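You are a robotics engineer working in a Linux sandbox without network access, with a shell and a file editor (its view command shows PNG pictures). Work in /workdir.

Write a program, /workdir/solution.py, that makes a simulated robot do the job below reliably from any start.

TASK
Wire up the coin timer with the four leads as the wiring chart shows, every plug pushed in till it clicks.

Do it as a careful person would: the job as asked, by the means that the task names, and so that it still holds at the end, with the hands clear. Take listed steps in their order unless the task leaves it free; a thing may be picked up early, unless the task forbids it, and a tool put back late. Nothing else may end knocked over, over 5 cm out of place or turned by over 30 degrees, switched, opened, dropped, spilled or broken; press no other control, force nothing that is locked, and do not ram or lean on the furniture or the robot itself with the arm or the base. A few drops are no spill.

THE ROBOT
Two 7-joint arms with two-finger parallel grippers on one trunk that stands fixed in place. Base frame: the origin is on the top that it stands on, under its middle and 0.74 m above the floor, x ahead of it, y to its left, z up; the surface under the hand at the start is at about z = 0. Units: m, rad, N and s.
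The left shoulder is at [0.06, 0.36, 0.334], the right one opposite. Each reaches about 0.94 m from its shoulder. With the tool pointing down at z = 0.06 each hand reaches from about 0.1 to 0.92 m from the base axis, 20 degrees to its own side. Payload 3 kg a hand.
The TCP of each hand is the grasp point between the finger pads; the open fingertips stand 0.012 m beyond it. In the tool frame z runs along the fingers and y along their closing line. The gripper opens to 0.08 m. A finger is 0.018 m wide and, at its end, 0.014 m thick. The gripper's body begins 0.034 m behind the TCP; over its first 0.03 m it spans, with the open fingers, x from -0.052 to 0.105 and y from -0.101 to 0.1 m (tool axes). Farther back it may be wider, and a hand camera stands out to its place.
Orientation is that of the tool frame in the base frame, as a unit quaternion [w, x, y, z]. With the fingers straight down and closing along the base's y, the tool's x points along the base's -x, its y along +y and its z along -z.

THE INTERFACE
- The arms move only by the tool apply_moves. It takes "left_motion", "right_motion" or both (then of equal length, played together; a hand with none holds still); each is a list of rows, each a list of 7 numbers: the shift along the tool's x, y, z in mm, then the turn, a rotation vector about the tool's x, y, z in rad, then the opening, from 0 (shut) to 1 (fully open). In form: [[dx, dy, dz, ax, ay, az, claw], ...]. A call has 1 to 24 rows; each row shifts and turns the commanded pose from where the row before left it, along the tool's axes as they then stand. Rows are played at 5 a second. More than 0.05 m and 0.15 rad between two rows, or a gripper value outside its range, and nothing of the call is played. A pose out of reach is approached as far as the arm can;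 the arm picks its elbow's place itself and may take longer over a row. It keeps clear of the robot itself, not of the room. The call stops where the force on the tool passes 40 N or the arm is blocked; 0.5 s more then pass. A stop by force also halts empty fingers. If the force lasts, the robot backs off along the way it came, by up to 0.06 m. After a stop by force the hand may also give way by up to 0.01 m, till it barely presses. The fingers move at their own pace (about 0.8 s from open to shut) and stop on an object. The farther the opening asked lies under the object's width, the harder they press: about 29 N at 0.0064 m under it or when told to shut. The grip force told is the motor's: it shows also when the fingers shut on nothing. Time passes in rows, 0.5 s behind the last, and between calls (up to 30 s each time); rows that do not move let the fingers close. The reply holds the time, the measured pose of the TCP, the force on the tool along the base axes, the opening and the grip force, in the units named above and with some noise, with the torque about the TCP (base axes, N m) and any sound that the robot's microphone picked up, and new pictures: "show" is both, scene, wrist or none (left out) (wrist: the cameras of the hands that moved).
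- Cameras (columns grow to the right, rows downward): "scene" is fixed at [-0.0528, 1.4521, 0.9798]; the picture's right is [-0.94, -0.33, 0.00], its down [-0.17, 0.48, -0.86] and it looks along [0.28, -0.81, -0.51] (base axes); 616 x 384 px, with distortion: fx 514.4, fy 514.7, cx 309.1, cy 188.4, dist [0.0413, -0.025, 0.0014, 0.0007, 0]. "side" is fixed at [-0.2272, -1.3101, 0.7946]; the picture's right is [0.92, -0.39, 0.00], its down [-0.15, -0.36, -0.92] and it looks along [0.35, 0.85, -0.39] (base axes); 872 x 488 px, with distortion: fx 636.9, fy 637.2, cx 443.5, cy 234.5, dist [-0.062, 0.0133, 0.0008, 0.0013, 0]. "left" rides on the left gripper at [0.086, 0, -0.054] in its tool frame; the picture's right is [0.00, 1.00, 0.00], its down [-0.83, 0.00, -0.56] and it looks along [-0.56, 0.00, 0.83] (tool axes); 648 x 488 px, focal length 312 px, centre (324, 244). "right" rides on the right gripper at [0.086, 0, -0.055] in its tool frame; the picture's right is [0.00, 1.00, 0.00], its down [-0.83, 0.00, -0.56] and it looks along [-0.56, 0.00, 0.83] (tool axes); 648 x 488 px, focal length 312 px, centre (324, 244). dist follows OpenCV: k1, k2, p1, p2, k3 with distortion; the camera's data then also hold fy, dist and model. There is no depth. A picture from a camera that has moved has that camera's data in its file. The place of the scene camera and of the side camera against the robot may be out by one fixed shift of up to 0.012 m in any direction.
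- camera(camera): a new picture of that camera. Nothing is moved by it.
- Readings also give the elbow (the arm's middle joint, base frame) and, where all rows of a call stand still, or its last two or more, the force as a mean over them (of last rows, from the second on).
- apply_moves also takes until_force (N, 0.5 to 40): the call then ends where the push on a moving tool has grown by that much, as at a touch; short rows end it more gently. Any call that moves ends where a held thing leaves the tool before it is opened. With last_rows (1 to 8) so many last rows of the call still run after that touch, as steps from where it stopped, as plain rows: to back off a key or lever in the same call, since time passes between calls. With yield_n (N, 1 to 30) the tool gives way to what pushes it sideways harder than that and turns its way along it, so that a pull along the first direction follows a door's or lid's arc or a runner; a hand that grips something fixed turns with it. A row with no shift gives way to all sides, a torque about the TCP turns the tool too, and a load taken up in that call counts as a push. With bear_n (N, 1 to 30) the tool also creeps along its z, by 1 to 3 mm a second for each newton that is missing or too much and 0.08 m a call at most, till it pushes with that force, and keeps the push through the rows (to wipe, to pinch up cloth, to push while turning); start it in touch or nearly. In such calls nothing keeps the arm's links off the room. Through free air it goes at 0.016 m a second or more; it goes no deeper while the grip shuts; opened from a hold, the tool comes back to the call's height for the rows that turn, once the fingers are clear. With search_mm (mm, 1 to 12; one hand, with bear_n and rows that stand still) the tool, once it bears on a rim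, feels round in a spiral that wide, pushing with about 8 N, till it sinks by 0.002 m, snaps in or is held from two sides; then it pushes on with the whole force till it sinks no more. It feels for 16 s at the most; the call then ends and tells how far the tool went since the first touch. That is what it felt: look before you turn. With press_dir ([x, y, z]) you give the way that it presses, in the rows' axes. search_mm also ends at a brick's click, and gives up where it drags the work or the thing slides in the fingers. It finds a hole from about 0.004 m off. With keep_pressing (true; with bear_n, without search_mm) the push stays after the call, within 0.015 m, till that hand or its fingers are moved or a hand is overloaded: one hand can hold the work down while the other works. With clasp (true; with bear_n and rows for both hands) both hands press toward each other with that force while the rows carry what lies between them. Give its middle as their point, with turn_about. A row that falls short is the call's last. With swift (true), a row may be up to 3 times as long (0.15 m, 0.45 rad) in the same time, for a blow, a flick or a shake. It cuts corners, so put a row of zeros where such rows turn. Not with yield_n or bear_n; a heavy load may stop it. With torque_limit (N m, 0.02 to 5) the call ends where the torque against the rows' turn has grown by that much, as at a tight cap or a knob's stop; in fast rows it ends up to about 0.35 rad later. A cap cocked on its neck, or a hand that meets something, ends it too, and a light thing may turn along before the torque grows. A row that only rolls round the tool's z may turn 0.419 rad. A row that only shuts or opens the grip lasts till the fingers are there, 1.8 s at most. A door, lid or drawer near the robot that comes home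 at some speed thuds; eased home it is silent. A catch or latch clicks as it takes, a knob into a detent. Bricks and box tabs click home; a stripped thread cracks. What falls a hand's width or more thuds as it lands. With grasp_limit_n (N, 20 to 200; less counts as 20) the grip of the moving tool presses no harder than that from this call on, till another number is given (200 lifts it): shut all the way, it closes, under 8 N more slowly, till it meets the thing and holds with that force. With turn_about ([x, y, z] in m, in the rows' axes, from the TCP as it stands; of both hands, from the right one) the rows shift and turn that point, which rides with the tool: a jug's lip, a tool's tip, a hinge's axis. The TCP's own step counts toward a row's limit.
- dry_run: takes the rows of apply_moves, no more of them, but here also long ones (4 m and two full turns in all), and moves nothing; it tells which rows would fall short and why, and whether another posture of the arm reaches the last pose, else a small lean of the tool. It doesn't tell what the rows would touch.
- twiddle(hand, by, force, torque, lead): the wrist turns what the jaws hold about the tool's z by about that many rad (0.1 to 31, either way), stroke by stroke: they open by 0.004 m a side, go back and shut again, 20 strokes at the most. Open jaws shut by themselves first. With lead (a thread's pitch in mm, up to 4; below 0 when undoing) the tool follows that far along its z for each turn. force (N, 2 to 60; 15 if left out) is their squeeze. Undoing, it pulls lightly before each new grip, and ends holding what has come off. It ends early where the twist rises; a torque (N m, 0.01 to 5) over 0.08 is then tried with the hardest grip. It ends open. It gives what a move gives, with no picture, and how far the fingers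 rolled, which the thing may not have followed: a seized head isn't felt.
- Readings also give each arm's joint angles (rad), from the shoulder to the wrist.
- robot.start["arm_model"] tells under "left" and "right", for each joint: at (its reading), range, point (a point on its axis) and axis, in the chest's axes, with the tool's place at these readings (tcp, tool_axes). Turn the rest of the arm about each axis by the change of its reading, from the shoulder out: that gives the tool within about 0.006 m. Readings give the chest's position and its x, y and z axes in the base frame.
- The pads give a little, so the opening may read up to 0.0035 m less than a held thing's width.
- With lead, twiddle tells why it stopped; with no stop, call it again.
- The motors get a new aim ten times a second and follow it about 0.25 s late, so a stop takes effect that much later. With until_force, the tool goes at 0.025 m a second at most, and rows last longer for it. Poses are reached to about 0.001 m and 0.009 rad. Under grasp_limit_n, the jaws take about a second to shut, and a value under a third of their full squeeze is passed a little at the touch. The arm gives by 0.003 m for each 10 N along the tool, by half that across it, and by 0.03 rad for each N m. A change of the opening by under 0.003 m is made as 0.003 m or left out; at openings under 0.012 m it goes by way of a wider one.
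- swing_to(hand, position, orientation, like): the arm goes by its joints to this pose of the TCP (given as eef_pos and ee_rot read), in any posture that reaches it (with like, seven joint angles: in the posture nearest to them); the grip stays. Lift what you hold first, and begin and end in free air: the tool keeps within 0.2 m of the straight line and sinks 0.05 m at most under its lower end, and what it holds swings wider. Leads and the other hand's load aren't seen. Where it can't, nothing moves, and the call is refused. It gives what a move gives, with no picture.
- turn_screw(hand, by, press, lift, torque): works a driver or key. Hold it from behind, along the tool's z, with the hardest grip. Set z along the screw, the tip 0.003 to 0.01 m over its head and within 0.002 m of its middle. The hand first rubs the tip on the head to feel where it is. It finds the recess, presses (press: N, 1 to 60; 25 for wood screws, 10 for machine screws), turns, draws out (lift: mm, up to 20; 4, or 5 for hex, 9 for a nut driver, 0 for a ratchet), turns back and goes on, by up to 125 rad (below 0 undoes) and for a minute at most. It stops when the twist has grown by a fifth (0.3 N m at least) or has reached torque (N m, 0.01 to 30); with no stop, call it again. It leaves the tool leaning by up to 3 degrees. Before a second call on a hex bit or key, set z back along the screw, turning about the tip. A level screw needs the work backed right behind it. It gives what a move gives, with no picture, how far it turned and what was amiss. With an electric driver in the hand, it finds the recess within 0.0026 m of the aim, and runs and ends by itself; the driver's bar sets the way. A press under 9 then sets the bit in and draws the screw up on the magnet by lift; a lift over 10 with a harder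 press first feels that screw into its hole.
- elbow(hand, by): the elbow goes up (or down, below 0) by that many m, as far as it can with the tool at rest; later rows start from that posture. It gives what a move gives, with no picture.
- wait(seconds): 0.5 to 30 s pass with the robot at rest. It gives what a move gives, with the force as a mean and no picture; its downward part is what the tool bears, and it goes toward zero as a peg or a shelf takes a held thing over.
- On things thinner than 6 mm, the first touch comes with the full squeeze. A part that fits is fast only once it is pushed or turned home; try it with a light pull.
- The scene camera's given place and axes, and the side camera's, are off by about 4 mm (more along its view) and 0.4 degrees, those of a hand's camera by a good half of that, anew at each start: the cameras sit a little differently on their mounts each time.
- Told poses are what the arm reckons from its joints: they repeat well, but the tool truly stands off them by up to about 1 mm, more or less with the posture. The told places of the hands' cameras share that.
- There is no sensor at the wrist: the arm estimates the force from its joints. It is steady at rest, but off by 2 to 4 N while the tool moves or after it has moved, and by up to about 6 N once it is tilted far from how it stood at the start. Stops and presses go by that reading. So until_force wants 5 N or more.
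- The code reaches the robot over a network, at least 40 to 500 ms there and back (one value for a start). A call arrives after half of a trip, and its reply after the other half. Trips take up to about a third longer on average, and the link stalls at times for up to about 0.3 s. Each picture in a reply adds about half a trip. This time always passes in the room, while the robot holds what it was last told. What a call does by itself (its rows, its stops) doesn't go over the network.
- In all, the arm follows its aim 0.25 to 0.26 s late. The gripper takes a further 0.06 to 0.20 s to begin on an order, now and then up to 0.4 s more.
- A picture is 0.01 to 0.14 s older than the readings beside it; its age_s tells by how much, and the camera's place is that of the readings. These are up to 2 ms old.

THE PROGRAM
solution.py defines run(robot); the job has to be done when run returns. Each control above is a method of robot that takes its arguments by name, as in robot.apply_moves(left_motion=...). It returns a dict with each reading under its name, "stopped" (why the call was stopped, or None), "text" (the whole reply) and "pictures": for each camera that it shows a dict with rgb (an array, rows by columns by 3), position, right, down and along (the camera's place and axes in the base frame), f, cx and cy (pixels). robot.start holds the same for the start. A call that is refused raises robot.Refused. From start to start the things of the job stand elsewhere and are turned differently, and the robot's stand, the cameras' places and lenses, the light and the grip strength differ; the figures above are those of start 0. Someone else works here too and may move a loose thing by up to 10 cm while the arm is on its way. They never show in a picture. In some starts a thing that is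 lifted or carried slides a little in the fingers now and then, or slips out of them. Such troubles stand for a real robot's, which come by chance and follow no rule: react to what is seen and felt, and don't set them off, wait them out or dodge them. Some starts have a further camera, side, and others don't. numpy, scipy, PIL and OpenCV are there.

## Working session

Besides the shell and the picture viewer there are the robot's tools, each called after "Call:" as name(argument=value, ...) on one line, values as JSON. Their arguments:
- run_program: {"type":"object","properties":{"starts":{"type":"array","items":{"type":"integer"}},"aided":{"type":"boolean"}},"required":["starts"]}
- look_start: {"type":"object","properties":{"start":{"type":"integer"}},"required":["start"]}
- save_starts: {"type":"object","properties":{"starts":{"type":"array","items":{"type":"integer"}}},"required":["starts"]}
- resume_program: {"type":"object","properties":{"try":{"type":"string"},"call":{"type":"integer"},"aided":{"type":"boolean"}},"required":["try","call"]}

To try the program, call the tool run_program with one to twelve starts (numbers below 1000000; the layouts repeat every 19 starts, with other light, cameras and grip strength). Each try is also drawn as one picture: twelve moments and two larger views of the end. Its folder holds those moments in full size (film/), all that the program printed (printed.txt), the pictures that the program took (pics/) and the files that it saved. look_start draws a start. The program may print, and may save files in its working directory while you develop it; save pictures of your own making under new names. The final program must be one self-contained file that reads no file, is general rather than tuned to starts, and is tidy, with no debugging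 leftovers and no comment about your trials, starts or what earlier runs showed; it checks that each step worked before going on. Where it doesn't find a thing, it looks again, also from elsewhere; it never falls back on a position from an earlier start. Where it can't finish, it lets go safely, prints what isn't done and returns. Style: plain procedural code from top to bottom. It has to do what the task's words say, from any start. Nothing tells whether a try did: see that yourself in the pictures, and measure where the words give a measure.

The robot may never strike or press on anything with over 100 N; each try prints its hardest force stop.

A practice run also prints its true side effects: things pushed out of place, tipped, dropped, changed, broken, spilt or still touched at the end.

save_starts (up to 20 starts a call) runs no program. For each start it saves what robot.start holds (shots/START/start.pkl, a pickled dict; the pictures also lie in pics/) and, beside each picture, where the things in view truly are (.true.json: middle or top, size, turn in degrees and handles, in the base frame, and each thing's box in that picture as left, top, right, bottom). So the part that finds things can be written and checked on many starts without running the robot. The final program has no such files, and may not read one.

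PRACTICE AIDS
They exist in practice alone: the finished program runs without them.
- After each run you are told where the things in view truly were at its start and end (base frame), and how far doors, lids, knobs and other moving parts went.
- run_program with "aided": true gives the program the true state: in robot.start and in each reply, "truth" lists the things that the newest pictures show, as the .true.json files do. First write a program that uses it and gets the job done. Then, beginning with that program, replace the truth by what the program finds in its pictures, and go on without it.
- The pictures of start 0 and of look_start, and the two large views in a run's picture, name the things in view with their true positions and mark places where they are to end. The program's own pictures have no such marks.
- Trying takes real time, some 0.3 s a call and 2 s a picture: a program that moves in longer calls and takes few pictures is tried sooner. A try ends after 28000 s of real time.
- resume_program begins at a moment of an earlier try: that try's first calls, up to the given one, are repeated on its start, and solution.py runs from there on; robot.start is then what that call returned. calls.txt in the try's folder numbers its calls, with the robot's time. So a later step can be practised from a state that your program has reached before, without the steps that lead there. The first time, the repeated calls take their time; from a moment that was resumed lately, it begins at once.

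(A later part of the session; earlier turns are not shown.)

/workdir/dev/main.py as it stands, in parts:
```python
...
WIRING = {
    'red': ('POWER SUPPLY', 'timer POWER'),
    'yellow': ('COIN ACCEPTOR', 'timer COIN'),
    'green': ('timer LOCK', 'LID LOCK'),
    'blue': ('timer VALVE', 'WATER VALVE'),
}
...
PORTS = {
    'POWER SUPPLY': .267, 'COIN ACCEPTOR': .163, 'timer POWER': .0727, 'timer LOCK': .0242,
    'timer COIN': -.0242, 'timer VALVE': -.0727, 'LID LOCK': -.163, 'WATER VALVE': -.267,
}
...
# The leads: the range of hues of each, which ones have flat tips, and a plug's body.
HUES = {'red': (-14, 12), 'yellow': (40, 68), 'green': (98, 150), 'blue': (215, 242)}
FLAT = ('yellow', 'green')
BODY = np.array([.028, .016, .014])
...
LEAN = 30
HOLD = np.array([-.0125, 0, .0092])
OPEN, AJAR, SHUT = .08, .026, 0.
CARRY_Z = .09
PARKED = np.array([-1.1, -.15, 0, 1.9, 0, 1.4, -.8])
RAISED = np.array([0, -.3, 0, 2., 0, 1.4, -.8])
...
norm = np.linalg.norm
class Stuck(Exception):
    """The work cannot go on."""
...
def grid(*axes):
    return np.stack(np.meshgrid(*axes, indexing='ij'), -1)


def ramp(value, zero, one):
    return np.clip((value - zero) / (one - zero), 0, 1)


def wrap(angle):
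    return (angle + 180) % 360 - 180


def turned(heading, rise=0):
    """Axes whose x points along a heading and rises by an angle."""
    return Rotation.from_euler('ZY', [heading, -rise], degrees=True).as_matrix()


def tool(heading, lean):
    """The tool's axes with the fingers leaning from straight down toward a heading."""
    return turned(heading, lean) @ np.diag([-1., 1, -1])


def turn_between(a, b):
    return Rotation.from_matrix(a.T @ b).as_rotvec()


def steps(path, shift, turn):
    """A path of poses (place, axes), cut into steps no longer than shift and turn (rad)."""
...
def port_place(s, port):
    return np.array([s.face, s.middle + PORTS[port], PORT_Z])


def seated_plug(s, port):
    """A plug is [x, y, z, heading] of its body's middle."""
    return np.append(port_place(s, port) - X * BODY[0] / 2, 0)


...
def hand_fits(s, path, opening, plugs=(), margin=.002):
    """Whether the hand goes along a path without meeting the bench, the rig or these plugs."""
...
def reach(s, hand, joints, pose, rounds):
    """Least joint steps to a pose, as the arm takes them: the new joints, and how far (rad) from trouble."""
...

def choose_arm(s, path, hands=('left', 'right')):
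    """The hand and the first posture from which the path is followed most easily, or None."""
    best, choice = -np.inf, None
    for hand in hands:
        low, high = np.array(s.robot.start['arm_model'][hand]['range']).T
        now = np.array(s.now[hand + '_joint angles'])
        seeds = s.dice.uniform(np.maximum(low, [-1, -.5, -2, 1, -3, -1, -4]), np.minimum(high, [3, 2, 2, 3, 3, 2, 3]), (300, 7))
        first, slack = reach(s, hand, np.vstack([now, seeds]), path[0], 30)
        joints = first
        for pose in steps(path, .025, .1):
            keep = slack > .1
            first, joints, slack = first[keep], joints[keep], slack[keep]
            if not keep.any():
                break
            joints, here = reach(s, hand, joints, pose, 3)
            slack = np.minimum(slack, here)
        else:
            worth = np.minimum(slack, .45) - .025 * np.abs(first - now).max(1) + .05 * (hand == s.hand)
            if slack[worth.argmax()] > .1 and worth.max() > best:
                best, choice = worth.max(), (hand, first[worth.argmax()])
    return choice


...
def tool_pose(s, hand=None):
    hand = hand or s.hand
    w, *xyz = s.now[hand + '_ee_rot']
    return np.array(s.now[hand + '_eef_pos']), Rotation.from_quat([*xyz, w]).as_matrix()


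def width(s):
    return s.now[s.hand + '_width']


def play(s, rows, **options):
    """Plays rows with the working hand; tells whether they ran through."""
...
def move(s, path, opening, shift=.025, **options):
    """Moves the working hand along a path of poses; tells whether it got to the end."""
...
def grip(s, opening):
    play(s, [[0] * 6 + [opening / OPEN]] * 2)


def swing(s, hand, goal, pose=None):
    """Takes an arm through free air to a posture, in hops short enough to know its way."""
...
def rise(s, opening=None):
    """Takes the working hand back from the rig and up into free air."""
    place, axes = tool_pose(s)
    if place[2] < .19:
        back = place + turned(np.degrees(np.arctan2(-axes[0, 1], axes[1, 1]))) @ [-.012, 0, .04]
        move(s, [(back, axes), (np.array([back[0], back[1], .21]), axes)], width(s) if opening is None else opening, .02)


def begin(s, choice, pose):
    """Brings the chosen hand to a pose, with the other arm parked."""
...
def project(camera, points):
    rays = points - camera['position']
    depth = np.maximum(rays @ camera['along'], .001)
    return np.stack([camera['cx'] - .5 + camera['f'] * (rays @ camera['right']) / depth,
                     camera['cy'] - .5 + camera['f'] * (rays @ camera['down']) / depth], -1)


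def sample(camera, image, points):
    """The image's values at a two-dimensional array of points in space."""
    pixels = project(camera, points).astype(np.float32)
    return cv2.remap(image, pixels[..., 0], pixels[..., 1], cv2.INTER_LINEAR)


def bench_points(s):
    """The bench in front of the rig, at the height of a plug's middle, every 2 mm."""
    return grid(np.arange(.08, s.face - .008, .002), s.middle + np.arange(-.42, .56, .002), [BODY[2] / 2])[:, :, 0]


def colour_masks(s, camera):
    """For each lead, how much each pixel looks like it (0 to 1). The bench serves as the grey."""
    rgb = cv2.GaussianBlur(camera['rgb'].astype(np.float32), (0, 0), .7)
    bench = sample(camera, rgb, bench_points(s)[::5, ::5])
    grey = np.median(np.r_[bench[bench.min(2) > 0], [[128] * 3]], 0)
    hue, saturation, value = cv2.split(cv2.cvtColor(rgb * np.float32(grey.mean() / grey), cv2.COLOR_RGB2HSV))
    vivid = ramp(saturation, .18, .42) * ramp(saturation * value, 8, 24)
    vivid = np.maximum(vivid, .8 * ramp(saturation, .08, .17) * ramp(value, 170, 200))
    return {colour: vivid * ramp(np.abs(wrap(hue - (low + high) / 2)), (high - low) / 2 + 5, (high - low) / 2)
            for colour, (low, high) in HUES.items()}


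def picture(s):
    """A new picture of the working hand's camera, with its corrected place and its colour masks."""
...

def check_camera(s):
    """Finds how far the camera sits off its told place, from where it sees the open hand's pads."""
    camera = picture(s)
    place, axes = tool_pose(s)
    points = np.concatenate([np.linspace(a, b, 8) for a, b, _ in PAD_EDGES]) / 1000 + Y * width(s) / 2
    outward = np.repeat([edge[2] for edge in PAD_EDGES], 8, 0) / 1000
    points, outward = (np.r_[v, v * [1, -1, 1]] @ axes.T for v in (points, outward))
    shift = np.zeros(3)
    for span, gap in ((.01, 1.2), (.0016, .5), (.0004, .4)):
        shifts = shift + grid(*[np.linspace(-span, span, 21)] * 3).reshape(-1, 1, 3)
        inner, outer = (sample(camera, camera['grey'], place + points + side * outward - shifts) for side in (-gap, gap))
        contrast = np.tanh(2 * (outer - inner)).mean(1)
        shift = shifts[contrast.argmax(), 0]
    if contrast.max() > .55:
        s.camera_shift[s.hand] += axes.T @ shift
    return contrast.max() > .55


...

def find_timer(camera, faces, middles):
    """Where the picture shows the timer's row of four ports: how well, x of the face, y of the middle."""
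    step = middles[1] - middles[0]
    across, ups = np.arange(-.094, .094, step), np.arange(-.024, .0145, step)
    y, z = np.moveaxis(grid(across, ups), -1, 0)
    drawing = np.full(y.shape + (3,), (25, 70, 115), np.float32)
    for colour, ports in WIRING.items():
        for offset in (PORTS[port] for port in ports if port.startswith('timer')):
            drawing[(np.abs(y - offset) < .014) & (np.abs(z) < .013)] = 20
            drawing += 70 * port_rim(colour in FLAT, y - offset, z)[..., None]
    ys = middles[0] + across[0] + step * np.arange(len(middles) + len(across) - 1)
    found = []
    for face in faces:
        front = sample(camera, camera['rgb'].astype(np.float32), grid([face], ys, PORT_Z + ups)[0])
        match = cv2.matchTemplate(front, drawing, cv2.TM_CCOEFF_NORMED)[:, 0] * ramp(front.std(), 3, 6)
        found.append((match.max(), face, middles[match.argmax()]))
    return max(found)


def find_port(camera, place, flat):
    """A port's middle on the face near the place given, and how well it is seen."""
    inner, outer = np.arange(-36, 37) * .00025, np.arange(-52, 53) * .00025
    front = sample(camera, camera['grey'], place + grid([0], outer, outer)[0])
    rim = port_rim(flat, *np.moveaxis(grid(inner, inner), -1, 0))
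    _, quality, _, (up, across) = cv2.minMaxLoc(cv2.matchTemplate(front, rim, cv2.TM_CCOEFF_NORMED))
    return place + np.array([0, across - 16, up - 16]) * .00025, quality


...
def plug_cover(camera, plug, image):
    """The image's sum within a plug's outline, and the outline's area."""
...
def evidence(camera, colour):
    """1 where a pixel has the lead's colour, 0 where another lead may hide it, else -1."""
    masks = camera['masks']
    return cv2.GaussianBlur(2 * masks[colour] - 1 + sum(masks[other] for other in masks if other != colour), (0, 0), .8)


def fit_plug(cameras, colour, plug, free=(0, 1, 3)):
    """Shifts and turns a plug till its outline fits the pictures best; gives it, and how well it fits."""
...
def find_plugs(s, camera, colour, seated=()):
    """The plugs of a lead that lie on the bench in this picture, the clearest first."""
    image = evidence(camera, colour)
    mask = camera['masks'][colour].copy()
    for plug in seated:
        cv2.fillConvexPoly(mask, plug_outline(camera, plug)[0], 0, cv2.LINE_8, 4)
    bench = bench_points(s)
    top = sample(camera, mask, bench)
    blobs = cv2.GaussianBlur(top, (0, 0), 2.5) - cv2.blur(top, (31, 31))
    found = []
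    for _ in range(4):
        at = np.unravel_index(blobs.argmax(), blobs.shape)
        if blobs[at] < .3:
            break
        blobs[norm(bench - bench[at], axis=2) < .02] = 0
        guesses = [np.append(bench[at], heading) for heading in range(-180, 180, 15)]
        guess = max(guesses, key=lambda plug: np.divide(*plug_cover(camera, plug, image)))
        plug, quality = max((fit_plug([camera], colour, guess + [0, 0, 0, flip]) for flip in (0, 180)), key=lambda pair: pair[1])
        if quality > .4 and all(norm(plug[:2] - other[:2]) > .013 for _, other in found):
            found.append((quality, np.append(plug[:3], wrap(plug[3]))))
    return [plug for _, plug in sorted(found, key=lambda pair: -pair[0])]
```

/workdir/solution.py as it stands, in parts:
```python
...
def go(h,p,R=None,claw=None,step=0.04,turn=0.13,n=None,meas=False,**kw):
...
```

View /workdir/dev/s.png

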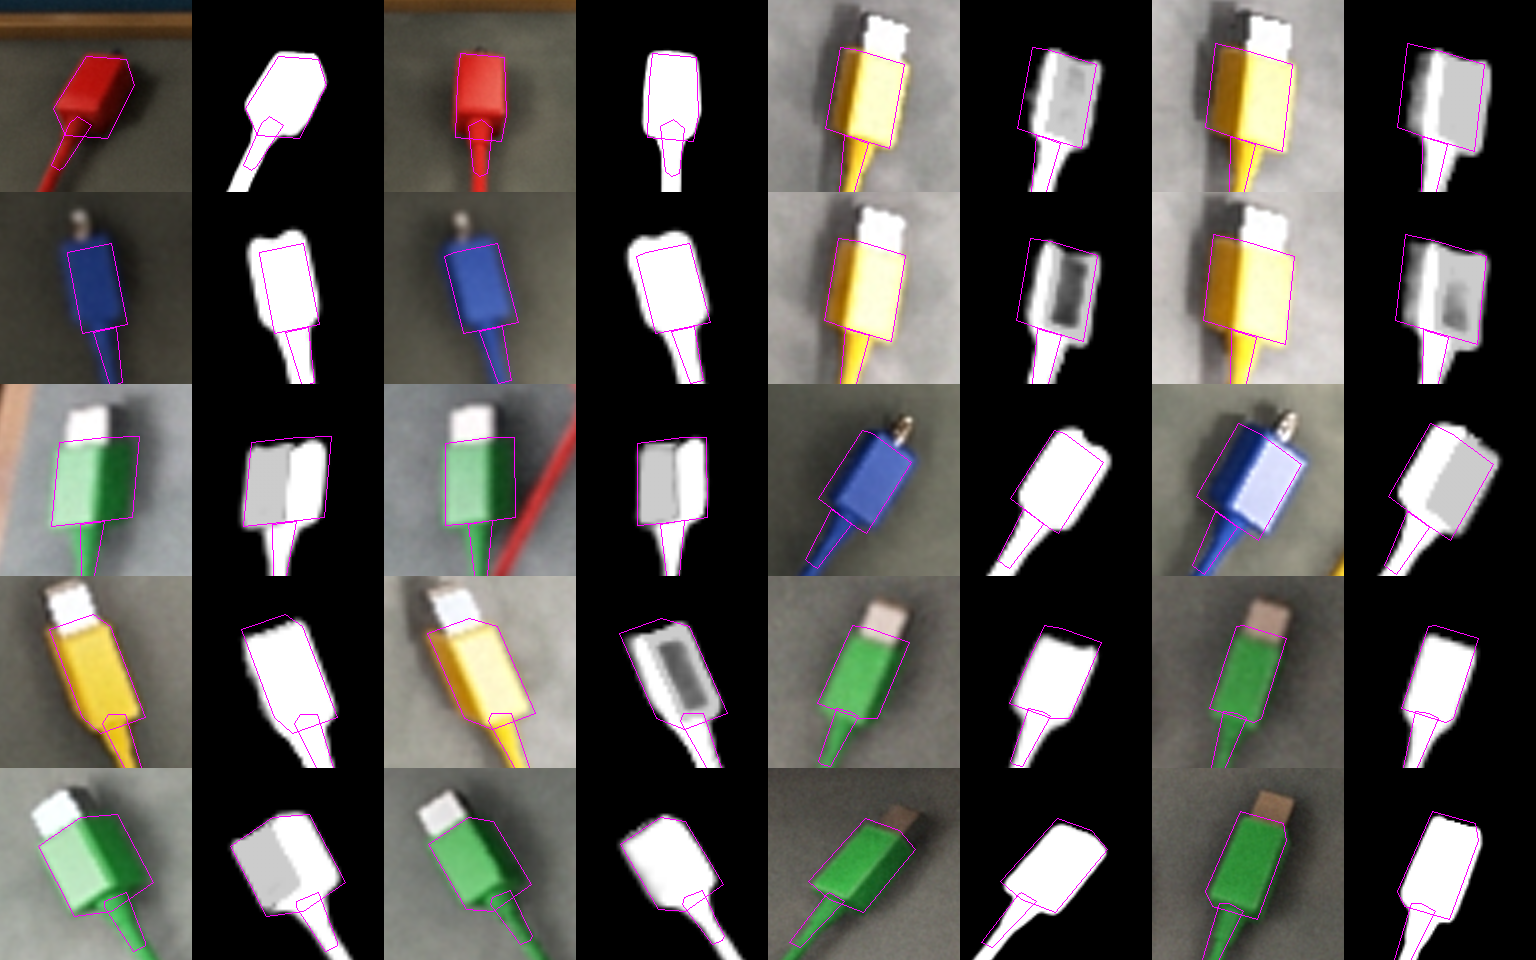

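```bash
cd /workdir/dev; python - <<'E'
s=open('main.py').read()
s=s.replace("""    vivid = ramp(saturation, .18, .42) * ramp(saturation * value, 8, 24)
    vivid = np.maximum(vivid, .8 * ramp(saturation, .08, .17) * ramp(value, 170, 200))
""","""    vivid = ramp(saturation, .14, .32) * ramp(saturation * value, 10, 30)
    vivid = np.maximum(vivid, .8 * ramp(saturation, .06, .14) * ramp(value, 150, 190))
    # Yellow in the shade has the hue of wood, but is purer.
    hue += 12 * ramp(saturation, .68, .82) * ((hue > 25) & (hue < 48))
""").replace("'yellow': (40, 68)","'yellow': (45, 70)").replace("np.arange(-.42, .56, .002)","np.arange(-.38, .56, .002)").replace("- cv2.blur(top, (31, 31))","- 1.5 * cv2.blur(top, (31, 31))").replace("blobs[at] < .3:","blobs[at] < .2:")
open('main.py','w').write(s)
E
python t11.py
```

```text
1 3 blue 3 [array([0.37, 0.09, 0.01, 0.  ]), array([ 0.37, -0.03,  0.01,  0.  ]), array([ 0.21,  0.5 ,  0.01, 14.  ])]
2 3 blue 3 [array([ 0.38,  0.04,  0.01, 19.  ]), array([ 0.34,  0.15,  0.01, 19.  ]), array([   0.2 ,    0.5 ,    0.01, -180.  ])]
5 3 blue 3 [array([  0.35,   0.12,   0.01, -32.  ]), array([  0.41,   0.23,   0.01, -32.  ]), array([0.45, 0.55, 0.01, 0.96])]
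7 3 blue 3 [array([ 0.4 ,  0.04,  0.01, 28.  ]), array([ 0.34,  0.15,  0.01, 28.  ]), array([0.2 , 0.5 , 0.01, 2.  ])]
8 3 red 3 [array([0.38, 0.1 , 0.01, 0.  ]), array([ 0.39,  0.22,  0.01, -0.96]), array([  0.31,   0.12,   0.01, 161.88])]
11 0 blue 3 [array([  0.37,   0.06,   0.01, -17.  ]), array([  0.33,  -0.06,   0.01, -17.  ]), array([  0.34,   0.51,   0.01, 175.  ])]
11 3 blue 3 [array([  0.37,   0.06,   0.01, -17.  ]), array([  0.33,  -0.06,   0.01, -17.  ]), array([   0.21,    0.5 ,    0.01, -180.  ])]
12 3 blue 3 [array([  0.38,   0.11,   0.01, -11.96]), array([  0.36,  -0.  ,   0.01, -12.04]), array([  0.46,   0.55,   0.01, 177.04])]
14 3 blue 3 [array([0.39, 0.06, 0.01, 6.04]), array([ 0.41, -0.06,  0.01,  7.  ]), array([0.22, 0.5 , 0.01, 4.  ])]
15 3 blue 3 [array([ 0.32,  0.11,  0.01, 10.04]), array([ 0.34, -0.01,  0.01, 10.  ]), array([0.46, 0.56, 0.01, 6.96])]
16 0 blue 3 [array([ 0.4 ,  0.06,  0.01, 28.  ]), array([ 0.35,  0.17,  0.01, 29.04]), array([  0.27,   0.5 ,   0.01, 176.  ])]
16 3 blue 4 [array([ 0.4 ,  0.06,  0.01, 28.  ]), array([ 0.34,  0.17,  0.01, 30.  ]), array([ 0.25,  0.5 ,  0.01, -1.  ]), array([  0.23,   0.5 ,   0.01, 179.  ])]
18 3 blue 3 [array([ 0.36,  0.11,  0.01, 17.96]), array([ 0.38, -0.01,  0.01, 15.  ]), array([ 0.46,  0.56,  0.01, 10.08])]
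[ 0.71  0.81  0.39 -0.08  0.71  0.78  0.61  0.08  0.72  0.82  0.5  -0.08]
[0.06 0.03 1.07 0.78 0.06 0.05 1.17 0.57 0.05 0.01 0.84 0.65]
[ 0.6   0.77 -1.5  -2.    0.58  0.63 -2.   -1.5   0.61  0.79 -1.   -1.5 ]
[0.81 0.87 2.   1.   0.79 0.83 2.5  0.5  0.83 0.84 2.   1.  ]
red 76 [0.25 0.61 0.67 1.1 ] [1.38 1.3  0.95 0.05] 0.977727398133129
yellow 76 [-0.91 -1.15 -1.8   0.79] [1.68 1.5  0.91 0.13] 0.4146722809814138
green 76 [-0.79  0.86  1.01  0.77] [1.35 1.63 0.73 0.09] 0.5286828680546728
blue 76 [ 0.04  0.23 -0.21  1.09] [1.24 1.36 0.75 0.07] 0.7645191237564206
35.66175031661987
```

```bash
cd /workdir/dev; python - <<'E'
s=open('main.py').read()
s=s.replace('''def sample(camera, image, points):
    """The image's values at a two-dimensional array of points in space."""
    pixels = project(camera, points).astype(np.float32)
    return cv2.remap(image, pixels[..., 0], pixels[..., 1], cv2.INTER_LINEAR)''','''def sample(camera, image, points, border=cv2.BORDER_CONSTANT):
    """The image's values at a two-dimensional array of points in space."""
    pixels = project(camera, points).astype(np.float32)
    return cv2.remap(image, pixels[..., 0], pixels[..., 1], cv2.INTER_LINEAR, borderMode=border)''')
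s=s.replace("top = sample(camera, mask, bench)","top = sample(camera, mask, bench, cv2.BORDER_REPLICATE)")
s+='''

def follow_cable(camera, colour, plug):
    """Places and headings along the cable behind a plug, as far as it is clearly seen."""
    place, heading = plug[:3] * [1, 1, 0] + turned(plug[3]) @ [-.024, 0, .003], plug[3]
    trail = []
    for _ in range(16):
        headings = heading + np.arange(-24, 25, 3)
        backward = -np.array([turned(guess) @ X for guess in headings])
        ahead = place + backward[:, None] * np.linspace(.004, .022, 10)[:, None]
        seen = sample(camera, camera['masks'][colour], ahead).mean(1)
        best = (seen - .002 * np.abs(headings - heading)).argmax()
        if seen[best] < .15:
            break
        place, heading = place + backward[best] * .01, headings[best]
        trail.append(np.append(place, heading))
    return trail


def clutter(camera, colour, spot, length, breadth):
    """The share of a patch of the bench round a spot that other leads cover."""
    patch = grid(np.arange(-length, length, .001), np.arange(-breadth, breadth, .001), [0])[:, :, 0]
    others = sum(mask for other, mask in camera['masks'].items() if other != colour)
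    return float((sample(camera, others, spot[:3] + patch @ turned(spot[3]).T) > .4).mean())


# ---------------------------------------------------------------- looking the bench over

def go_to(s, pose):
    """Takes whichever hand suits to a pose in free air."""
    rise(s)
    for hands in ([s.hand], ['left', 'right'], ['left', 'right']):
        choice = choose_arm(s, [pose], hands)
        if choice and begin(s, choice, pose):
            return True
    return False


def get_ready(s):
    """Lifts both hands, checks their cameras and parks them."""
    for s.hand in ('left', 'right'):
        place, axes = tool_pose(s)
        move(s, [(np.append(place[:2], max(place[2], .44)), axes)], OPEN)
    for s.hand in ('left', 'right'):
        for goal in (RAISED, PARKED):
            if not swing(s, s.hand, goal):
                raise Stuck('an arm cannot be moved aside')
            if not s.camera_shift[s.hand].any():
                check_camera(s)


def find_rig(s):
    """Finds the timer from high up, then measures it from nearer by."""
    for x, y in ((.28, .1), (.28, -.1), (.28, .3), (.2, .1), (.36, 0), (.36, .2)):
        if not go_to(s, (np.array([x, y, .38]), tool(0, 0))):
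            continue
        quality, face, middle = find_timer(picture(s), np.arange(.28, .7, .004), np.arange(-.3, .5, .002))
        if quality < .4:
            continue
        unknown, s.face, s.middle = (s.face, s.middle), face, middle
        if go_to(s, (np.array([face - .11, middle, .21]), tool(0, 12))):
            around = np.arange(-.02, .02, .0005)
            quality, s.face, s.middle = find_timer(picture(s), face + around, middle + around)
            if quality > .55:
                return
        s.face, s.middle = unknown
    raise Stuck('the timer was not found')


def survey(s, offset):
    """Looks down on the bench: which ports hold their plug, and where the loose plugs lie."""
    if not go_to(s, (np.array([s.face - .09, s.middle + .03, .36]) + offset, tool(0, -34))):
        raise Stuck('no arm reaches over the bench')
    s.view = picture(s)
    s.filled, s.loose = set(), {}
    for colour, ports in WIRING.items():
        for port in ports:
            share = np.divide(*plug_cover(s.view, seated_plug(s, port), s.view['masks'][colour]))
            if share > (.25 if port in s.home else .55):
                s.filled.add(port)
        seated = [seated_plug(s, port) for port in ports if port in s.filled]
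        s.loose[colour] = find_plugs(s, s.view, colour, seated)[:2 - len(seated)]
    s.home &= s.filled


def plugs_besides(s, plug):
    """Every plug on the bench or in a port but this one."""
    plugs = sum(s.loose.values(), []) + [seated_plug(s, port) for port in s.filled]
    return [other for other in plugs if norm(other[:3] - plug[:3]) > .01]


def open_steps(s):
    """The connections still to make as (colour, plug, port), the most promising first."""
    costs = []
    for colour, plugs in s.loose.items():
        ports = [port for port in WIRING[colour] if port not in s.filled]
        plugs = sorted(plugs, key=lambda plug: -plug[1])
        if len(plugs) < len(ports):
            ports = sorted(ports, key=lambda port: -sum(abs(port_place(s, port)[1] - plug[1]) for plug in plugs))
        for plug, port in zip(plugs, ports):
            y = port_place(s, port)[1]
            side = 1 if port == WIRING[colour][0] else -1
            crossing = sum(ramp(side * (other[1] - y), -.08, .02) for other in plugs if other is not plug)
            covering = sum(ramp(abs(other[1] - y), .06, .035) * ramp(s.face - other[0], .16, .11)
                           for others in s.loose.values() for other in others if other is not plug)
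            crowded = ramp(clutter(s.view, colour, plug, .022, .03), 0, .03)
            cost = 2 * crossing + covering + 1.5 * crowded + .6 * len(ports) + .7 * s.setbacks[colour]
            costs.append((cost, colour, plug, port))
    return [step[1:] for step in sorted(costs, key=lambda step: step[0])]


def free_spots(s, colour, port, plug):
    """Places in front of the rig where a plug can be laid down facing it, the best first."""
    partners = [other for other in s.loose[colour] if other is not plug]
    partners += [seated_plug(s, other) for other in WIRING[colour] if other in s.filled]
    side = 1 if port == WIRING[colour][0] else -1
    costs = []
    for back, left in grid([.08, .1, .12, .14, .16], np.arange(-.25, .35, .015)).reshape(-1, 2):
        spot = np.array([s.face - back, s.middle + left, BODY[2] / 2, 0])
        cost = 20 * clutter(s.view, colour, spot, .035, .04) + 2 * abs(left - PORTS[port]) + 2 * abs(back - .1)
        for other in partners:
            apart = norm(spot[:2] - other[:2])
            cost += 20 * ramp(apart, .22, .3) + 3 * ramp(side * (spot[1] - other[1]), .09, .03)
        cost += sum(ramp(abs(spot[1] - seated_plug(s, other)[1]), .06, .03) * ramp(back, .15, .1) for other in s.filled)
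        costs.append((cost, spot))
    return [spot for _, spot in sorted(costs, key=lambda pair: pair[0])]


# ---------------------------------------------------------------- handling a plug

def holding(plug, offset=(0, 0, 0), lean=LEAN):
    """The tool's pose that holds a plug for plugging in, shifted in the plug's axes."""
    return plug[:3] + turned(plug[3]) @ (HOLD + offset), tool(plug[3], lean)


def way_down(plug):
    """From a look at a plug from above, by way of a close look, to the grip on it."""
    top = (holding(plug, (-.02, 0, 0))[0] * [1, 1, 0] + Z * .2, tool(plug[3], 10))
    return [top, holding(plug, (-.022, 0, .05)), holding(plug, (-.008, 0, .02)), holding(plug)]


def way_over(s, plug, port):
    """From the grip on a plug to just before a port and a little under it, where the port shows."""
    goal = seated_plug(s, port)
    return [holding(plug), holding(plug, (-.008, 0, .02)), holding(plug, (-.02, 0, CARRY_Z - .016)),
            holding(goal, (-.05, 0, CARRY_Z - .05)), holding(goal, (-.04, 0, 0)), holding(goal, (-.028, 0, -.014))]


def pick_up(s, colour, plug):
    """From above a plug, measures it twice and grips it; gives where it lay, or None."""
    above = picture(s)
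    seen = [other for other in find_plugs(s, above, colour) if norm(other[:2] - plug[:2]) < .015]
    if not seen or abs(wrap(seen[0][3] - plug[3])) > 20:
        return None
    others = plugs_besides(s, plug)
    if not move(s, way_down(seen[0])[1:2], AJAR, .03):
        return None
    close = picture(s)
    plug, _ = fit_plug([above, close], colour, seen[0], free=(0, 1, 2, 3))
    if np.divide(*plug_cover(close, plug, evidence(close, colour))) < .5:
        return None
    plug[2] = max(BODY[2] / 2, plug[2] - .001)
    if not hand_fits(s, way_down(plug)[1:], AJAR - .003, others, 0):
        return None
    if not move(s, way_down(plug)[2:], AJAR, .008, until_force=8):
        return None
    grip(s, SHUT)
    if width(s) < .011 or width(s) > .0172:
        grip(s, AJAR)
        return None
    return plug


def in_hand(s, camera, colour):
    """How far the held plug sits above its proper place in the fingers; None if it is not there."""
    place, axes = tool_pose(s)
    heading = np.degrees(np.arctan2(-axes[0, 1], axes[1, 1]))
    proper = np.append(place - turned(heading) @ HOLD, heading)
    plug, quality = fit_plug([camera], colour, proper, free=(2,))
    return plug[2] - proper[2] if quality > .3 and width(s) > .011 else None


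def lay_down(s, colour, plug, port):
    """Lays the held plug on a free spot of the bench, and lets go."""
    joints = np.array([s.now[s.hand + '_joint angles']])
    here = tool_pose(s)
    clear = (np.array([min(here[0][0], s.face - .07), here[0][1], here[0][2]]), here[1])
    for spot in free_spots(s, colour, port, plug)[:25] if width(s) > .003 else []:
        path = [here, clear, (np.append(clear[0][:2], CARRY_Z), here[1]), holding(spot, (0, 0, CARRY_Z - .016)), holding(spot)]
        if hand_fits(s, path[1:], AJAR, plugs_besides(s, plug)) and follows(s, joints, path):
            move(s, path[1:2], SHUT, .01)
            move(s, path[2:4], SHUT, .02, until_force=14)
            move(s, path[4:], SHUT, .008, until_force=6)
            break
    grip(s, AJAR)


def follows(s, joints, path):
    """Whether the working arm can follow a path from this posture."""
    for pose in steps(path, .025, .1):
        joints, slack = reach(s, s.hand, joints, pose, 3)
        if slack[0] < .03:
            return False
    return True


def push(s):
    """Pushes the held plug along x, feeling for the hole, till it clicks or goes no farther."""
    s.clicked = False
    forward = tool_pose(s)[1].T @ X
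    play(s, [[0] * 7] * 5, bear_n=26, search_mm=4, press_dir=forward.tolist())
    return s.clicked


def connect(s, colour, plug, port):
    """Takes a plug from the bench to its port. Gives None if the hand cannot do that from here."""
    goal = seated_plug(s, port)
    down, over, others = way_down(plug), way_over(s, plug, port), plugs_besides(s, plug)
    if not (hand_fits(s, down, AJAR - .003, others) and hand_fits(s, over[:-1], BODY[1], others)):
        return None
    choice = choose_arm(s, down + over[1:] + [holding(goal)])
    if not choice or not begin(s, choice, down[0]):
        return None
    lay = pick_up(s, colour, plug)
    if lay is None:
        return False
    over = way_over(s, lay, port)
    arrived = move(s, over[1:-1], SHUT, .02, until_force=14)
    move(s, over[-1:] if arrived else [tool_pose(s)], SHUT, .008, until_force=8)
    camera = picture(s)
    raised = in_hand(s, camera, colour)
    if arrived and raised is not None and abs(raised) < .004:
        middle, quality = find_port(camera, port_place(s, port), colour in FLAT)
        if quality > .4:
            goal[1:3] = middle[1:]
        tip = .012 if colour in FLAT else .009
        for gap in (.008, .003):
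            move(s, [holding(goal, (-tip - gap, 0, -raised))], SHUT, .01)
        if push(s):
            s.home.add(port)
            grip(s, AJAR)
            return True
    lay_down(s, colour, plug, port)
    return False


def shift_aside(s, colour, plug, port):
    """Moves a plug that cannot be taken as it lies to a free spot, by its body or by its cable."""
    others = plugs_besides(s, plug)
    holds = [(plug, 0.)] + [(place, .034 + .01 * count) for count, place in enumerate(follow_cable(s.view, colour, plug))][1:]
    spots = free_spots(s, colour, port, plug)[:12:3]
    for (place, behind), lean, flip in ((hold, lean, flip) for hold in holds for lean in (0, 15) for flip in (0, 180)):
        if clutter(s.view, colour, place, .016, .032) > .01 or (flip and abs(wrap(place[3])) < 70):
            continue
        height = .0125 + lean * .00012
        grab = (np.append(place[:2], height), tool(place[3] + flip, lean))
        down = [(grab[0] + Z * .19, grab[1]), (grab[0] + Z * .05, grab[1]), grab]
        if not hand_fits(s, down, AJAR, others + [plug] * (behind > 0)):
            continue
        for spot in spots:
            end = (np.array([spot[0] - min(behind, .08), spot[1], height + .001]), tool(flip, lean))
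            drawn = grab[0] + turned(place[3]) @ [-.03 * (behind > 0), 0, .008]
            over = [grab, (drawn, grab[1]), (drawn + Z * .06, grab[1]), (end[0] + Z * .068, end[1]), end]
            choice = hand_fits(s, over, BODY[1], others) and choose_arm(s, down + over[1:])
            if choice and begin(s, choice, down[0]):
                return carry_aside(s, colour, plug, down, over)
    return None


def carry_aside(s, colour, plug, down, over):
    """Grips a lead at the end of one way, if it still lies there, and lets it go at the end of another."""
    move(s, down[1:2], AJAR, .03)
    camera = picture(s)
    under = down[-1][0] * [1, 1, 0] + grid(*[np.arange(-.006, .0061, .001)] * 2, [.004])[:, :, 0]
    if sample(camera, camera['masks'][colour], under).mean() < .1:
        return False
    move(s, down[2:], AJAR, .008, until_force=7)
    grip(s, SHUT)
    held = width(s) > .001
    if held and move(s, over[1:-1], SHUT, .02, until_force=12):
        move(s, over[-1:], SHUT, .008, until_force=7)
    elif held:
        place, axes = tool_pose(s)
        move(s, [(np.append(place[:2], over[-1][0][2]), axes)], SHUT, .008, until_force=7)
    grip(s, AJAR)
    return held


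def next_step(s):
    """Makes one connection, or else prepares one. Tells whether anything could be tried."""
    todo = open_steps(s)
    for colour, plug, port in todo:
        if s.setbacks[colour] % 3 == 2 or clutter(s.view, colour, plug, .02, .028) > .03:
            continue
        done = connect(s, colour, plug, port)
        if done is not None:
            s.setbacks[colour] = 0 if done else s.setbacks[colour] + 1
            return True
    for colour, plug, port in todo:
        if shift_aside(s, colour, plug, port) is not None:
            s.setbacks[colour] += 1
            return True
    return False


def wire_up(s):
    views = [(0, 0, 0), (-.02, .14, -.06), (-.02, -.14, -.06), (-.06, 0, .03)]
    idle = 0
    for _ in range(45):
        survey(s, np.array(views[idle % len(views)]))
        if len(s.home) == len(PORTS):
            return
        idle = 0 if next_step(s) else idle + 1
        if idle > 2 * len(views):
            raise Stuck('no plug is found that a hand can take')
    raise Stuck('too many setbacks')


def run(robot):
    # Till the rig is found, it is taken to stand close by, so that the hands keep high.
    s = SimpleNamespace(robot=robot, now=robot.start, hand='left', face=.3, middle=.1, home=set(), clicked=False,
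                        camera_shift={'left': np.zeros(3), 'right': np.zeros(3)},
                        setbacks=dict.fromkeys(WIRING, 0), dice=np.random.default_rng(0))
    try:
        get_ready(s)
        find_rig(s)
        wire_up(s)
        print('All four leads are plugged in.')
    except (Stuck, robot.Refused) as reason:
        grip(s, AJAR)
        rise(s)
        print(f'Stopped: {reason}. Not plugged in: {", ".join(sorted(set(PORTS) - s.home))}.')
'''
open('main.py','w').write(s)
E
cat > hook.py <<'E'


# ======== development logging
import time as _t, pickle as _pk
_LOG=open('log.txt','w');_G=globals();_S=[None];_T=[None];_N=[0]
def _f(v):
    if isinstance(v,np.ndarray):
        if v.shape==(4,): return '[%.1f %.1f %.1f %.0f]'%(*v[:3]*1000,v[3])
        if v.shape==(3,): return '[%.1f %.1f %.1f]'%tuple(v*1000)
        return str(np.round(v,2).tolist())
    if isinstance(v,(float,np.floating)): return '%.4g'%v
    if isinstance(v,(list,tuple)): return '('+' '.join(_f(x) for x in v)+')'
    if isinstance(v,(dict,SimpleNamespace)): return ''
    return str(v)
def log(*a): print('%6.1f #%d'%(_S[0].now['time'] if _S[0] else 0,_N[0]),*[_f(x) for x in a],file=_LOG,flush=True)
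def _truth(col=None):
    T=_T[0]
    if not T: return []
    T=T['things'] if isinstance(T,dict) else T;o=[]
    for t in T:
        if 'plug' in t['name'] and (col is None or col in t['name']):
            c=t['name'].split()[0];h=t['yaw']+90;g=np.append(np.array(t['centre'])+turned(h)@X*(-.003 if c in FLAT else -.0014),wrap(h))
            o.append((c[0],g,t['tilt'],round((t['foot_top_z'][1]-t['foot_top_z'][0])*1000)))
    return o
def _wrap(name,pre=None,post=None):
    f=_G[name]
    def g(*a,**k):
        if a and isinstance(a[0],SimpleNamespace): _S[0]=a[0]
        if pre: pre(*a,**k)
        r=f(*a,**k)
        if post: post(r,*a,**k)
        return r
    _G[name]=g
class _R:
    def __init__(o,r): o.r=r;o.start=r.start;o.Refused=r.Refused
    def __getattr__(o,n):
        def g(**k):
            _N[0]+=1
            try: r=getattr(o.r,n)(**k)
            except o.r.Refused as e: log('  !refused',n,str(e)[:150]);raise
            if n=='camera': _T[0]=r.get('truth');return r
            x=[l for l in r['text'].split('\n') if not l.startswith(('left_','right_','time','chest','stopped'))]
            if r.get('stopped') or x: log('  !',n,(r.get('stopped') or '')[:110].replace('stopped in ',''),' '.join(x)[:170],r.get(_S[0].hand+'_force'))
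            return r
        return g
def _near(col,p):
    T=_truth(col)
    return min(T,key=lambda t:norm(t[1][:3]-p[:3])) if T else None
def _survey(r,s,o):
    log('SURVEY home',len(s.home),'filled',len(s.filled),*[(c[0],*p) for c,p in s.loose.items() if p])
    bad=[t for t in _truth() if t[1][2]<.03 and (abs(t[2]-90)>2 or t[3]!=14 or t[1][2]>.008 or min([norm(t[1][:2]-p[:2])+abs(wrap(t[1][3]-p[3]))/3000 for ps in s.loose.values() for p in ps]+[1])>.008)]
    if bad: log('   odd',*bad)
def _inhand(r,s,cam,col):
    p=tool_pose(s)[0]-HOLD;t=_near(col,p);log('  inhand',r if r is None else r*1000,'w',width(s)*1000,*(('true',t[1][:3]-p,t[2]) if t else ()))
_wrap('survey',post=_survey)
_wrap('check_camera',post=lambda r,s:log('camera',s.hand,r,s.camera_shift[s.hand]))
_wrap('find_timer',post=lambda r,*a:log('timer',r))
_wrap('find_port',post=lambda r,c,p,f:log('  port',r[0]-p,r[1]))
_wrap('in_hand',post=_inhand)
_wrap('connect',post=lambda r,s,c,p,port:log('CONNECT',c,p,port,s.hand,r))
_wrap('shift_aside',post=lambda r,s,c,p,port:log('SHIFT',c,p,port,s.hand,r))
_wrap('lay_down',pre=lambda *a:log('  laydown'))
_wrap('swing',post=lambda r,s,h,g,p=None:r or log('  swing failed',h,np.array(s.now[h+'_joint angles']),g))
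_wrap('choose_arm',post=lambda r,s,p,*a:len(p)>1 and log('  arm',r))
_wrap('pick_up',post=lambda r,s,c,p:log('  pick',r,'w',width(s)*1000,'true',_near(c,p)))
_wrap('push',pre=lambda s:setattr(s,'_p',tool_pose(s)[0]),post=lambda r,s:log('  push',r,tool_pose(s)[0]-s._p,'x',(tool_pose(s)[0][0]-s.face)*1000))
_wrap('move',post=lambda r,s,p,*a,**k:r or log('  move short',tool_pose(s)[0]-p[-1][0],norm(turn_between(tool_pose(s)[1],p[-1][1]))))
_run=run
def run(robot):
    t=_t.time();_run(_R(robot));log('END real',_t.time()-t,'cpu',_t.process_time())
E
cat > mk.sh <<'E'
cd /workdir; cat dev/main.py dev/hook.py > solution.py; python -m py_compile solution.py
E
cat > lg.py <<'E'
import sys,glob
# lg.py start [run]: the newest log of a start
d=sorted(glob.glob('/workdir/runs/%s_start%s'%(sys.argv[2] if len(sys.argv)>2 else '*',sys.argv[1])))[-1];print(d)
for l in open(d+'/log.txt'):
    if 'it sank and bears again' in l and 'snap' in l: continue
    print(l.rstrip()[:330])
E
sh mk.sh
```

```text
(no output)
```

Call:
run_program(starts=[0], aided=true)

```text
start 0: the program ran to its end; ended at 235 s after 121 calls; force stops 0; side effects: none; picture: runs/011_start0/film.png
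truly, at the start (base frame, m): green lead middle [0.263, 0.317, 0.003]; green plug middle [0.362, 0.394, 0.007], turned -81.0 degrees; green plug middle [0.382, 0.275, 0.007], turned -81.0 degrees; red lead middle [0.283, 0.088, 0.003]; red plug middle [0.398, 0.135, 0.007], turned -97.0 degrees; red plug middle [0.384, 0.016, 0.007], turned -97.0 degrees; blue lead middle [0.28, -0.008, 0.004]; blue plug middle [0.375, 0.071, 0.007], turned -79.0 degrees; blue plug middle [0.398, -0.047, 0.007], turned -79.0 degrees; yellow lead middle [0.26, -0.194, 0.003]; yellow plug middle [0.361, -0.12, 0.007], turned -83.0 degrees; yellow plug middle [0.377, -0.239, 0.007], turned -83.0 degrees; wiring chart middle [0.641, 0.073, 0.163], turned -87.0 degrees
truly, at the end (base frame, m): green lead middle [0.263, 0.317, 0.003]; green plug middle [0.362, 0.394, 0.007], turned -81.0 degrees; green plug middle [0.382, 0.275, 0.007], turned -81.0 degrees; red lead middle [0.261, 0.129, 0.003]; red plug middle [0.343, 0.216, 0.007], turned -91.0 degrees; red plug middle [0.382, 0.023, 0.007], turned -119.0 degrees; blue lead middle [0.326, -0.078, 0.021]; blue plug middle [0.426, 0.018, 0.042], turned -90.0 degrees; blue plug middle [0.426, -0.175, 0.042], turned -90.0 degrees; yellow lead middle [0.26, -0.194, 0.003]; yellow plug middle [0.361, -0.12, 0.007], turned -83.0 degrees; yellow plug middle [0.377, -0.239, 0.007], turned -83.0 degrees; tall bamboo middle [0.365, -0.33, 0.099], turned -55.0 degrees; purple kale rosette middle [0.29, -0.345, 0.044], turned -90.0 degrees; short bamboo middle [0.365, -0.385, 0.069], turned -140.0 degrees; bamboo stand middle [0.33, -0.385, 0.014], turned -90.0 degrees
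Stopped: no arm reaches over the bench. Not plugged in: COIN ACCEPTOR, LID LOCK, POWER SUPPLY, timer COIN, timer LOCK, timer POWER.
```

```bash
cd /workdir; python dev/lg.py 0 | head -90
```

```text
/workdir/runs/011_start0
   0.0 #1   ! apply_moves  left joints allow a turn about the tool's z of: [4.538, -3.142] (2.5 0.6 -0.9)
   1.0 #2   ! apply_moves  right joints allow a turn about the tool's z of: [1.745, -4.014] (0.2 0.8 0)
   3.6 #4 camera left True [2.8 -3.2 -0.4]
  10.7 #9 camera right True [-0.6 0.7 2.4]
  19.6 #14 timer (0.6331 0.44 0.09)
  21.7 #16 timer (0.8178 0.4405 0.0905)
  25.2 #18 SURVEY home 0 filled 0 (r [386.0 15.5 7.0 -9] [400.0 135.8 7.0 -8]) (y [375.0 -240.8 7.0 4] [359.8 -119.7 7.0 8]) (g [381.5 277.0 7.0 11] [362.0 395.8 7.0 11]) (b [376.5 71.7 7.0 9] [399.0 -46.5 7.0 10])
  25.2 #18   arm (left [-0.73, -0.56, 1.7, 2.35, 0.61, 0.73, 0.72])
  25.2 #18   swing failed right [0.04, 0.4, 0.97, 1.68, 0.17, 1.56, 1.0] [-1.1, -0.15, 0.0, 1.9, 0.0, 1.4, -0.8]
  25.2 #18 CONNECT blue [399.0 -46.5 7.0 10] WATER VALVE right None
  25.2 #18   arm (right [-1.02, -0.56, 2.02, 2.1, 0.49, 0.78, 0.87])
  29.1 #22   ! apply_moves  right joints allow a turn about the tool's z of: [0.0, -5.585] (-0.1 1.6 0.1)
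  31.3 #24   ! apply_moves  right joints allow a turn about the tool's z of: [0.0, -5.76] (0.6 1.3 1.5)
  34.1 #25   ! apply_moves  right joints allow a turn about the tool's z of: [0.0, -5.76] (0.4 1.2 0.4)
  35.5 #25   pick [397.2 135.5 7.0 -8] w 15 true (r [396.6 135.2 7.0 -7] 90 14)
  35.5 #26   ! apply_moves  right hand out of reach, approached as far as the arm can: row 15 (row 15: the arm would meet the other arm; short by 0.02 m and 0.017 rad) right joints allow a turn abou (-0.1 1.1 0.7)
  47.3 #26   move short [-10.2 -38.6 39.8] 0.02965
  47.3 #27   ! apply_moves  right joints allow a turn about the tool's z of: [0.0, -5.236] (-0.4 1.1 0.8)
  48.0 #28   inhand 0.24 w 15 true [-0.6 -0.8 0.0] 90
  48.0 #28   laydown
  48.0 #29   ! apply_moves  right joints allow a turn about the tool's z of: [0.0, -5.236] (-0.1 1 0.9)
  49.0 #30   ! apply_moves  right hand out of reach, approached as far as the arm can: row 2 (row 2: the arm would meet the other arm; short by 0.016 m and 0.0 rad) right joints allow a turn about t (-0.1 1.4 1)
  49.9 #30   move short [35.6 101.2 -0.5] 0.02965
  49.9 #31   ! apply_moves  right joints allow a turn about the tool's z of: [0.349, -5.585] (-0.2 1.2 2.7)
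  55.8 #32   ! apply_moves  right joints allow a turn about the tool's z of: [0.349, -5.585] (-0.3 1.1 3)
  56.9 #32 CONNECT red [400.0 135.8 7.0 -8] POWER SUPPLY right False
  56.9 #33   ! apply_moves  right joints allow a turn about the tool's z of: [0.873, -5.236] (0.3 -0.9 0.2)
  63.0 #36 SURVEY home 0 filled 0 (r [345.0 216.3 7.0 1] [385.0 21.0 7.0 -47]) (y [377.0 -241.0 7.0 4] [360.0 -119.5 7.0 9]) (g [381.8 276.8 7.0 11] [362.0 395.8 7.0 11]) (b [377.3 73.5 7.0 3] [399.5 -46.5 7.0 10])
  63.0 #36   arm (left [-0.8, -0.35, 1.78, 2.38, 0.3, 0.64, 0.94])
  63.0 #36   swing failed right [-0.11, 0.52, 1.2, 1.69, 0.04, 1.53, 1.1] [-1.1, -0.15, 0.0, 1.9, 0.0, 1.4, -0.8]
  63.0 #36 CONNECT blue [399.5 -46.5 7.0 10] WATER VALVE right None
  63.0 #36 CONNECT red [385.0 21.0 7.0 -47] timer POWER right None
  63.0 #36   arm (right [-1.37, -0.67, 2.43, 1.68, 0.36, 0.86, 0.77])
  65.5 #38   !refused swing_to it found no way there; nothing moved
  65.5 #38   swing failed right [-0.69, -0.1, 1.74, 1.68, 0.24, 1.21, 0.91] [-1.37, -0.67, 2.43, 1.68, 0.36, 0.86, 0.77]
  65.5 #38 CONNECT green [381.8 276.8 7.0 11] LID LOCK right None
  65.5 #38   arm (right [-1.11, -0.57, 2.22, 1.94, 0.39, 0.8, 0.93])
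  67.3 #41   ! apply_moves  right joints allow a turn about the tool's z of: [0.0, -5.585] (2.6 1.1 1.2)
  69.5 #43   ! apply_moves  right joints allow a turn about the tool's z of: [0.0, -5.585] (0.4 1.2 0.7)
  72.3 #44   ! apply_moves  right joints allow a turn about the tool's z of: [0.0, -5.585] (0.5 1.1 0.9)
  73.7 #44   pick [341.0 215.3 7.0 0] w 15 true (r [340.6 215.0 7.0 0] 90 14)
  73.7 #45   ! apply_moves  right hand out of reach, approached as far as the arm can: row 7 (row 7: the arm would meet the other arm; short by 0.01 m and 0.0 rad) right joints allow a turn about th (-0.6 0 -1.4)
  78.5 #45   move short [-55.5 -115.9 38.9] 0.005352
  78.5 #46   ! apply_moves  right joints allow a turn about the tool's z of: [0.0, -5.411] (-0.4 0.1 -1.4)
  79.2 #47   inhand -0.24 w 15 true [-0.3 -0.6 -0.2] 89
  79.2 #47   laydown
  79.2 #48   ! apply_moves  right joints allow a turn about the tool's z of: [0.0, -5.411] (-0.3 -0.2 -1.3)
  80.2 #49   ! apply_moves  right joints allow a turn about the tool's z of: [0.873, -5.411] (-0.6 1.8 0.2)
  82.0 #50   ! apply_moves  right joints allow a turn about the tool's z of: [0.0, -5.585] (0.5 -0.8 0.3)
  85.6 #51   ! apply_moves  right joints allow a turn about the tool's z of: [0.0, -5.585] (0.4 -0.9 -0.5)
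  86.9 #51 CONNECT red [345.0 216.3 7.0 1] POWER SUPPLY right False
  86.9 #52   ! apply_moves  right joints allow a turn about the tool's z of: [0.873, -5.236] (2 -0.1 -1.2)
  93.0 #55 SURVEY home 0 filled 0 (r [344.8 218.0 7.0 0] [385.0 21.3 7.0 -47]) (y [376.3 -240.5 7.0 4] [359.8 -119.5 7.0 6]) (g [381.5 277.0 7.0 11] [362.0 396.0 7.0 11]) (b [377.5 74.2 7.0 4] [399.5 -46.3 7.0 10])
  93.0 #55   arm (left [-0.73, -0.58, 1.7, 2.35, 0.63, 0.74, 0.71])
  93.0 #55   swing failed right [-0.07, 0.48, 1.13, 1.68, 0.09, 1.54, 1.07] [-1.1, -0.15, 0.0, 1.9, 0.0, 1.4, -0.8]
  93.0 #55 CONNECT blue [399.5 -46.3 7.0 10] WATER VALVE right None
  93.0 #55   arm (right [-1.28, -0.72, 2.31, 1.67, 0.48, 0.89, 0.7])
  95.5 #57   !refused swing_to it found no way there; nothing moved
  95.5 #57   swing failed right [-0.65, -0.14, 1.68, 1.68, 0.31, 1.22, 0.87] [-1.28, -0.72, 2.31, 1.67, 0.48, 0.89, 0.7]
  95.5 #57 CONNECT green [381.5 277.0 7.0 11] LID LOCK right None
  95.5 #57   arm None
  95.5 #57 CONNECT yellow [359.8 -119.5 7.0 6] COIN ACCEPTOR right None
  95.5 #57   arm (right [1.24, 0.94, 0.02, 1.0, -0.19, 1.13, 1.14])
  99.4 #60   !refused swing_to it found no way there; nothing moved
  99.4 #60   swing failed right [0.62, 0.57, 0.56, 1.22, -0.01, 1.16, 1.04] [1.24, 0.94, 0.02, 1.0, -0.19, 1.13, 1.14]
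  99.4 #60 CONNECT green [362.0 396.0 7.0 11] timer LOCK right None
  99.4 #60   arm (right [1.53, 0.08, -0.52, 2.39, -0.18, 0.58, 1.09])
 103.1 #64   ! apply_moves  right joints allow a turn about the tool's z of: [1.396, -5.76] (-1 -0.9 1.5)
 105.7 #66   ! apply_moves  right joints allow a turn about the tool's z of: [1.571, -5.934] (-0.6 0 0.7)
 108.6 #67   ! apply_moves  right joints allow a turn about the tool's z of: [1.571, -5.934] (0 -0.8 -0.2)
 109.9 #67   pick [376.0 74.2 7.0 5] w 15 true (b [374.6 72.9 7.0 4] 89 14)
 109.9 #68   ! apply_moves  right joints allow a turn about the tool's z of: [1.745, -5.934] (0.3 1.6 2.1)
 117.7 #69   ! apply_moves  right joints allow a turn about the tool's z of: [1.92, -5.934] (0.8 0.1 -0.7)
 119.0 #70   inhand -0.24 w 15 true [-1.9 0.1 0.0] 89
 119.0 #70   port [0.0 0.5 -0.5] 0.6264
 119.0 #71   ! apply_moves  right joints allow a turn about the tool's z of: [1.745, -5.934] (-0.4 1.1 2.1)
 120.0 #72   ! apply_moves  right joints allow a turn about the tool's z of: [1.745, -5.934] (-0.2 -1 1.4)
 124.8 #73   push True [11.9 -0.7 0.9] x -26.5
 124.8 #74   ! apply_moves  right joints allow a turn about the tool's z of: [1.92, -5.76] (0.6 0.2 -0.6)
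 126.0 #74 CONNECT blue [377.5 74.2 7.0 4] timer VALVE right True
 126.0 #75   ! apply_moves  right joints allow a turn about the tool's z of: [1.745, -5.236] (0.3 1 0.1)
 132.2 #78 SURVEY home 1 filled 1 (r [344.5 218.0 7.0 -1] [383.5 25.8 7.0 -26]) (y [359.5 -121.3 7.0 6] [376.0 -240.7 7.0 4]) (g [361.5 396.2 7.0 12] [381.5 277.5 7.0 11]) (b [400.2 -47.0 7.0 11])
 132.2 #78   arm (left [-0.76, -0.49, 1.73, 2.36, 0.51, 0.7, 0.81])
 148.0 #88   ! apply_moves  left joints allow a turn about the tool's z of: [5.76, 0.0] (1.5 -0.9 0.8)
 150.1 #90   ! apply_moves  left joints allow a turn about the tool's z of: [5.934, 0.0] (1.8 0.1 1.1)
 153.0 #91   ! apply_moves  left joints allow a turn about the tool's z of: [5.934, 0.0] (1.9 0.1 1.6)
 154.3 #91   pick [397.8 -46.2 7.0 13] w 15 true (b [396.6 -47.3 7.0 13] 90 14)
 154.3 #92   ! apply_moves  left joints allow a turn about the tool's z of: [5.585, 0.0] (2.9 0.4 0)
 164.5 #93   ! apply_moves  left joints allow a turn about the tool's z of: [5.585, 0.0] (1.1 0.1 0.9)
```

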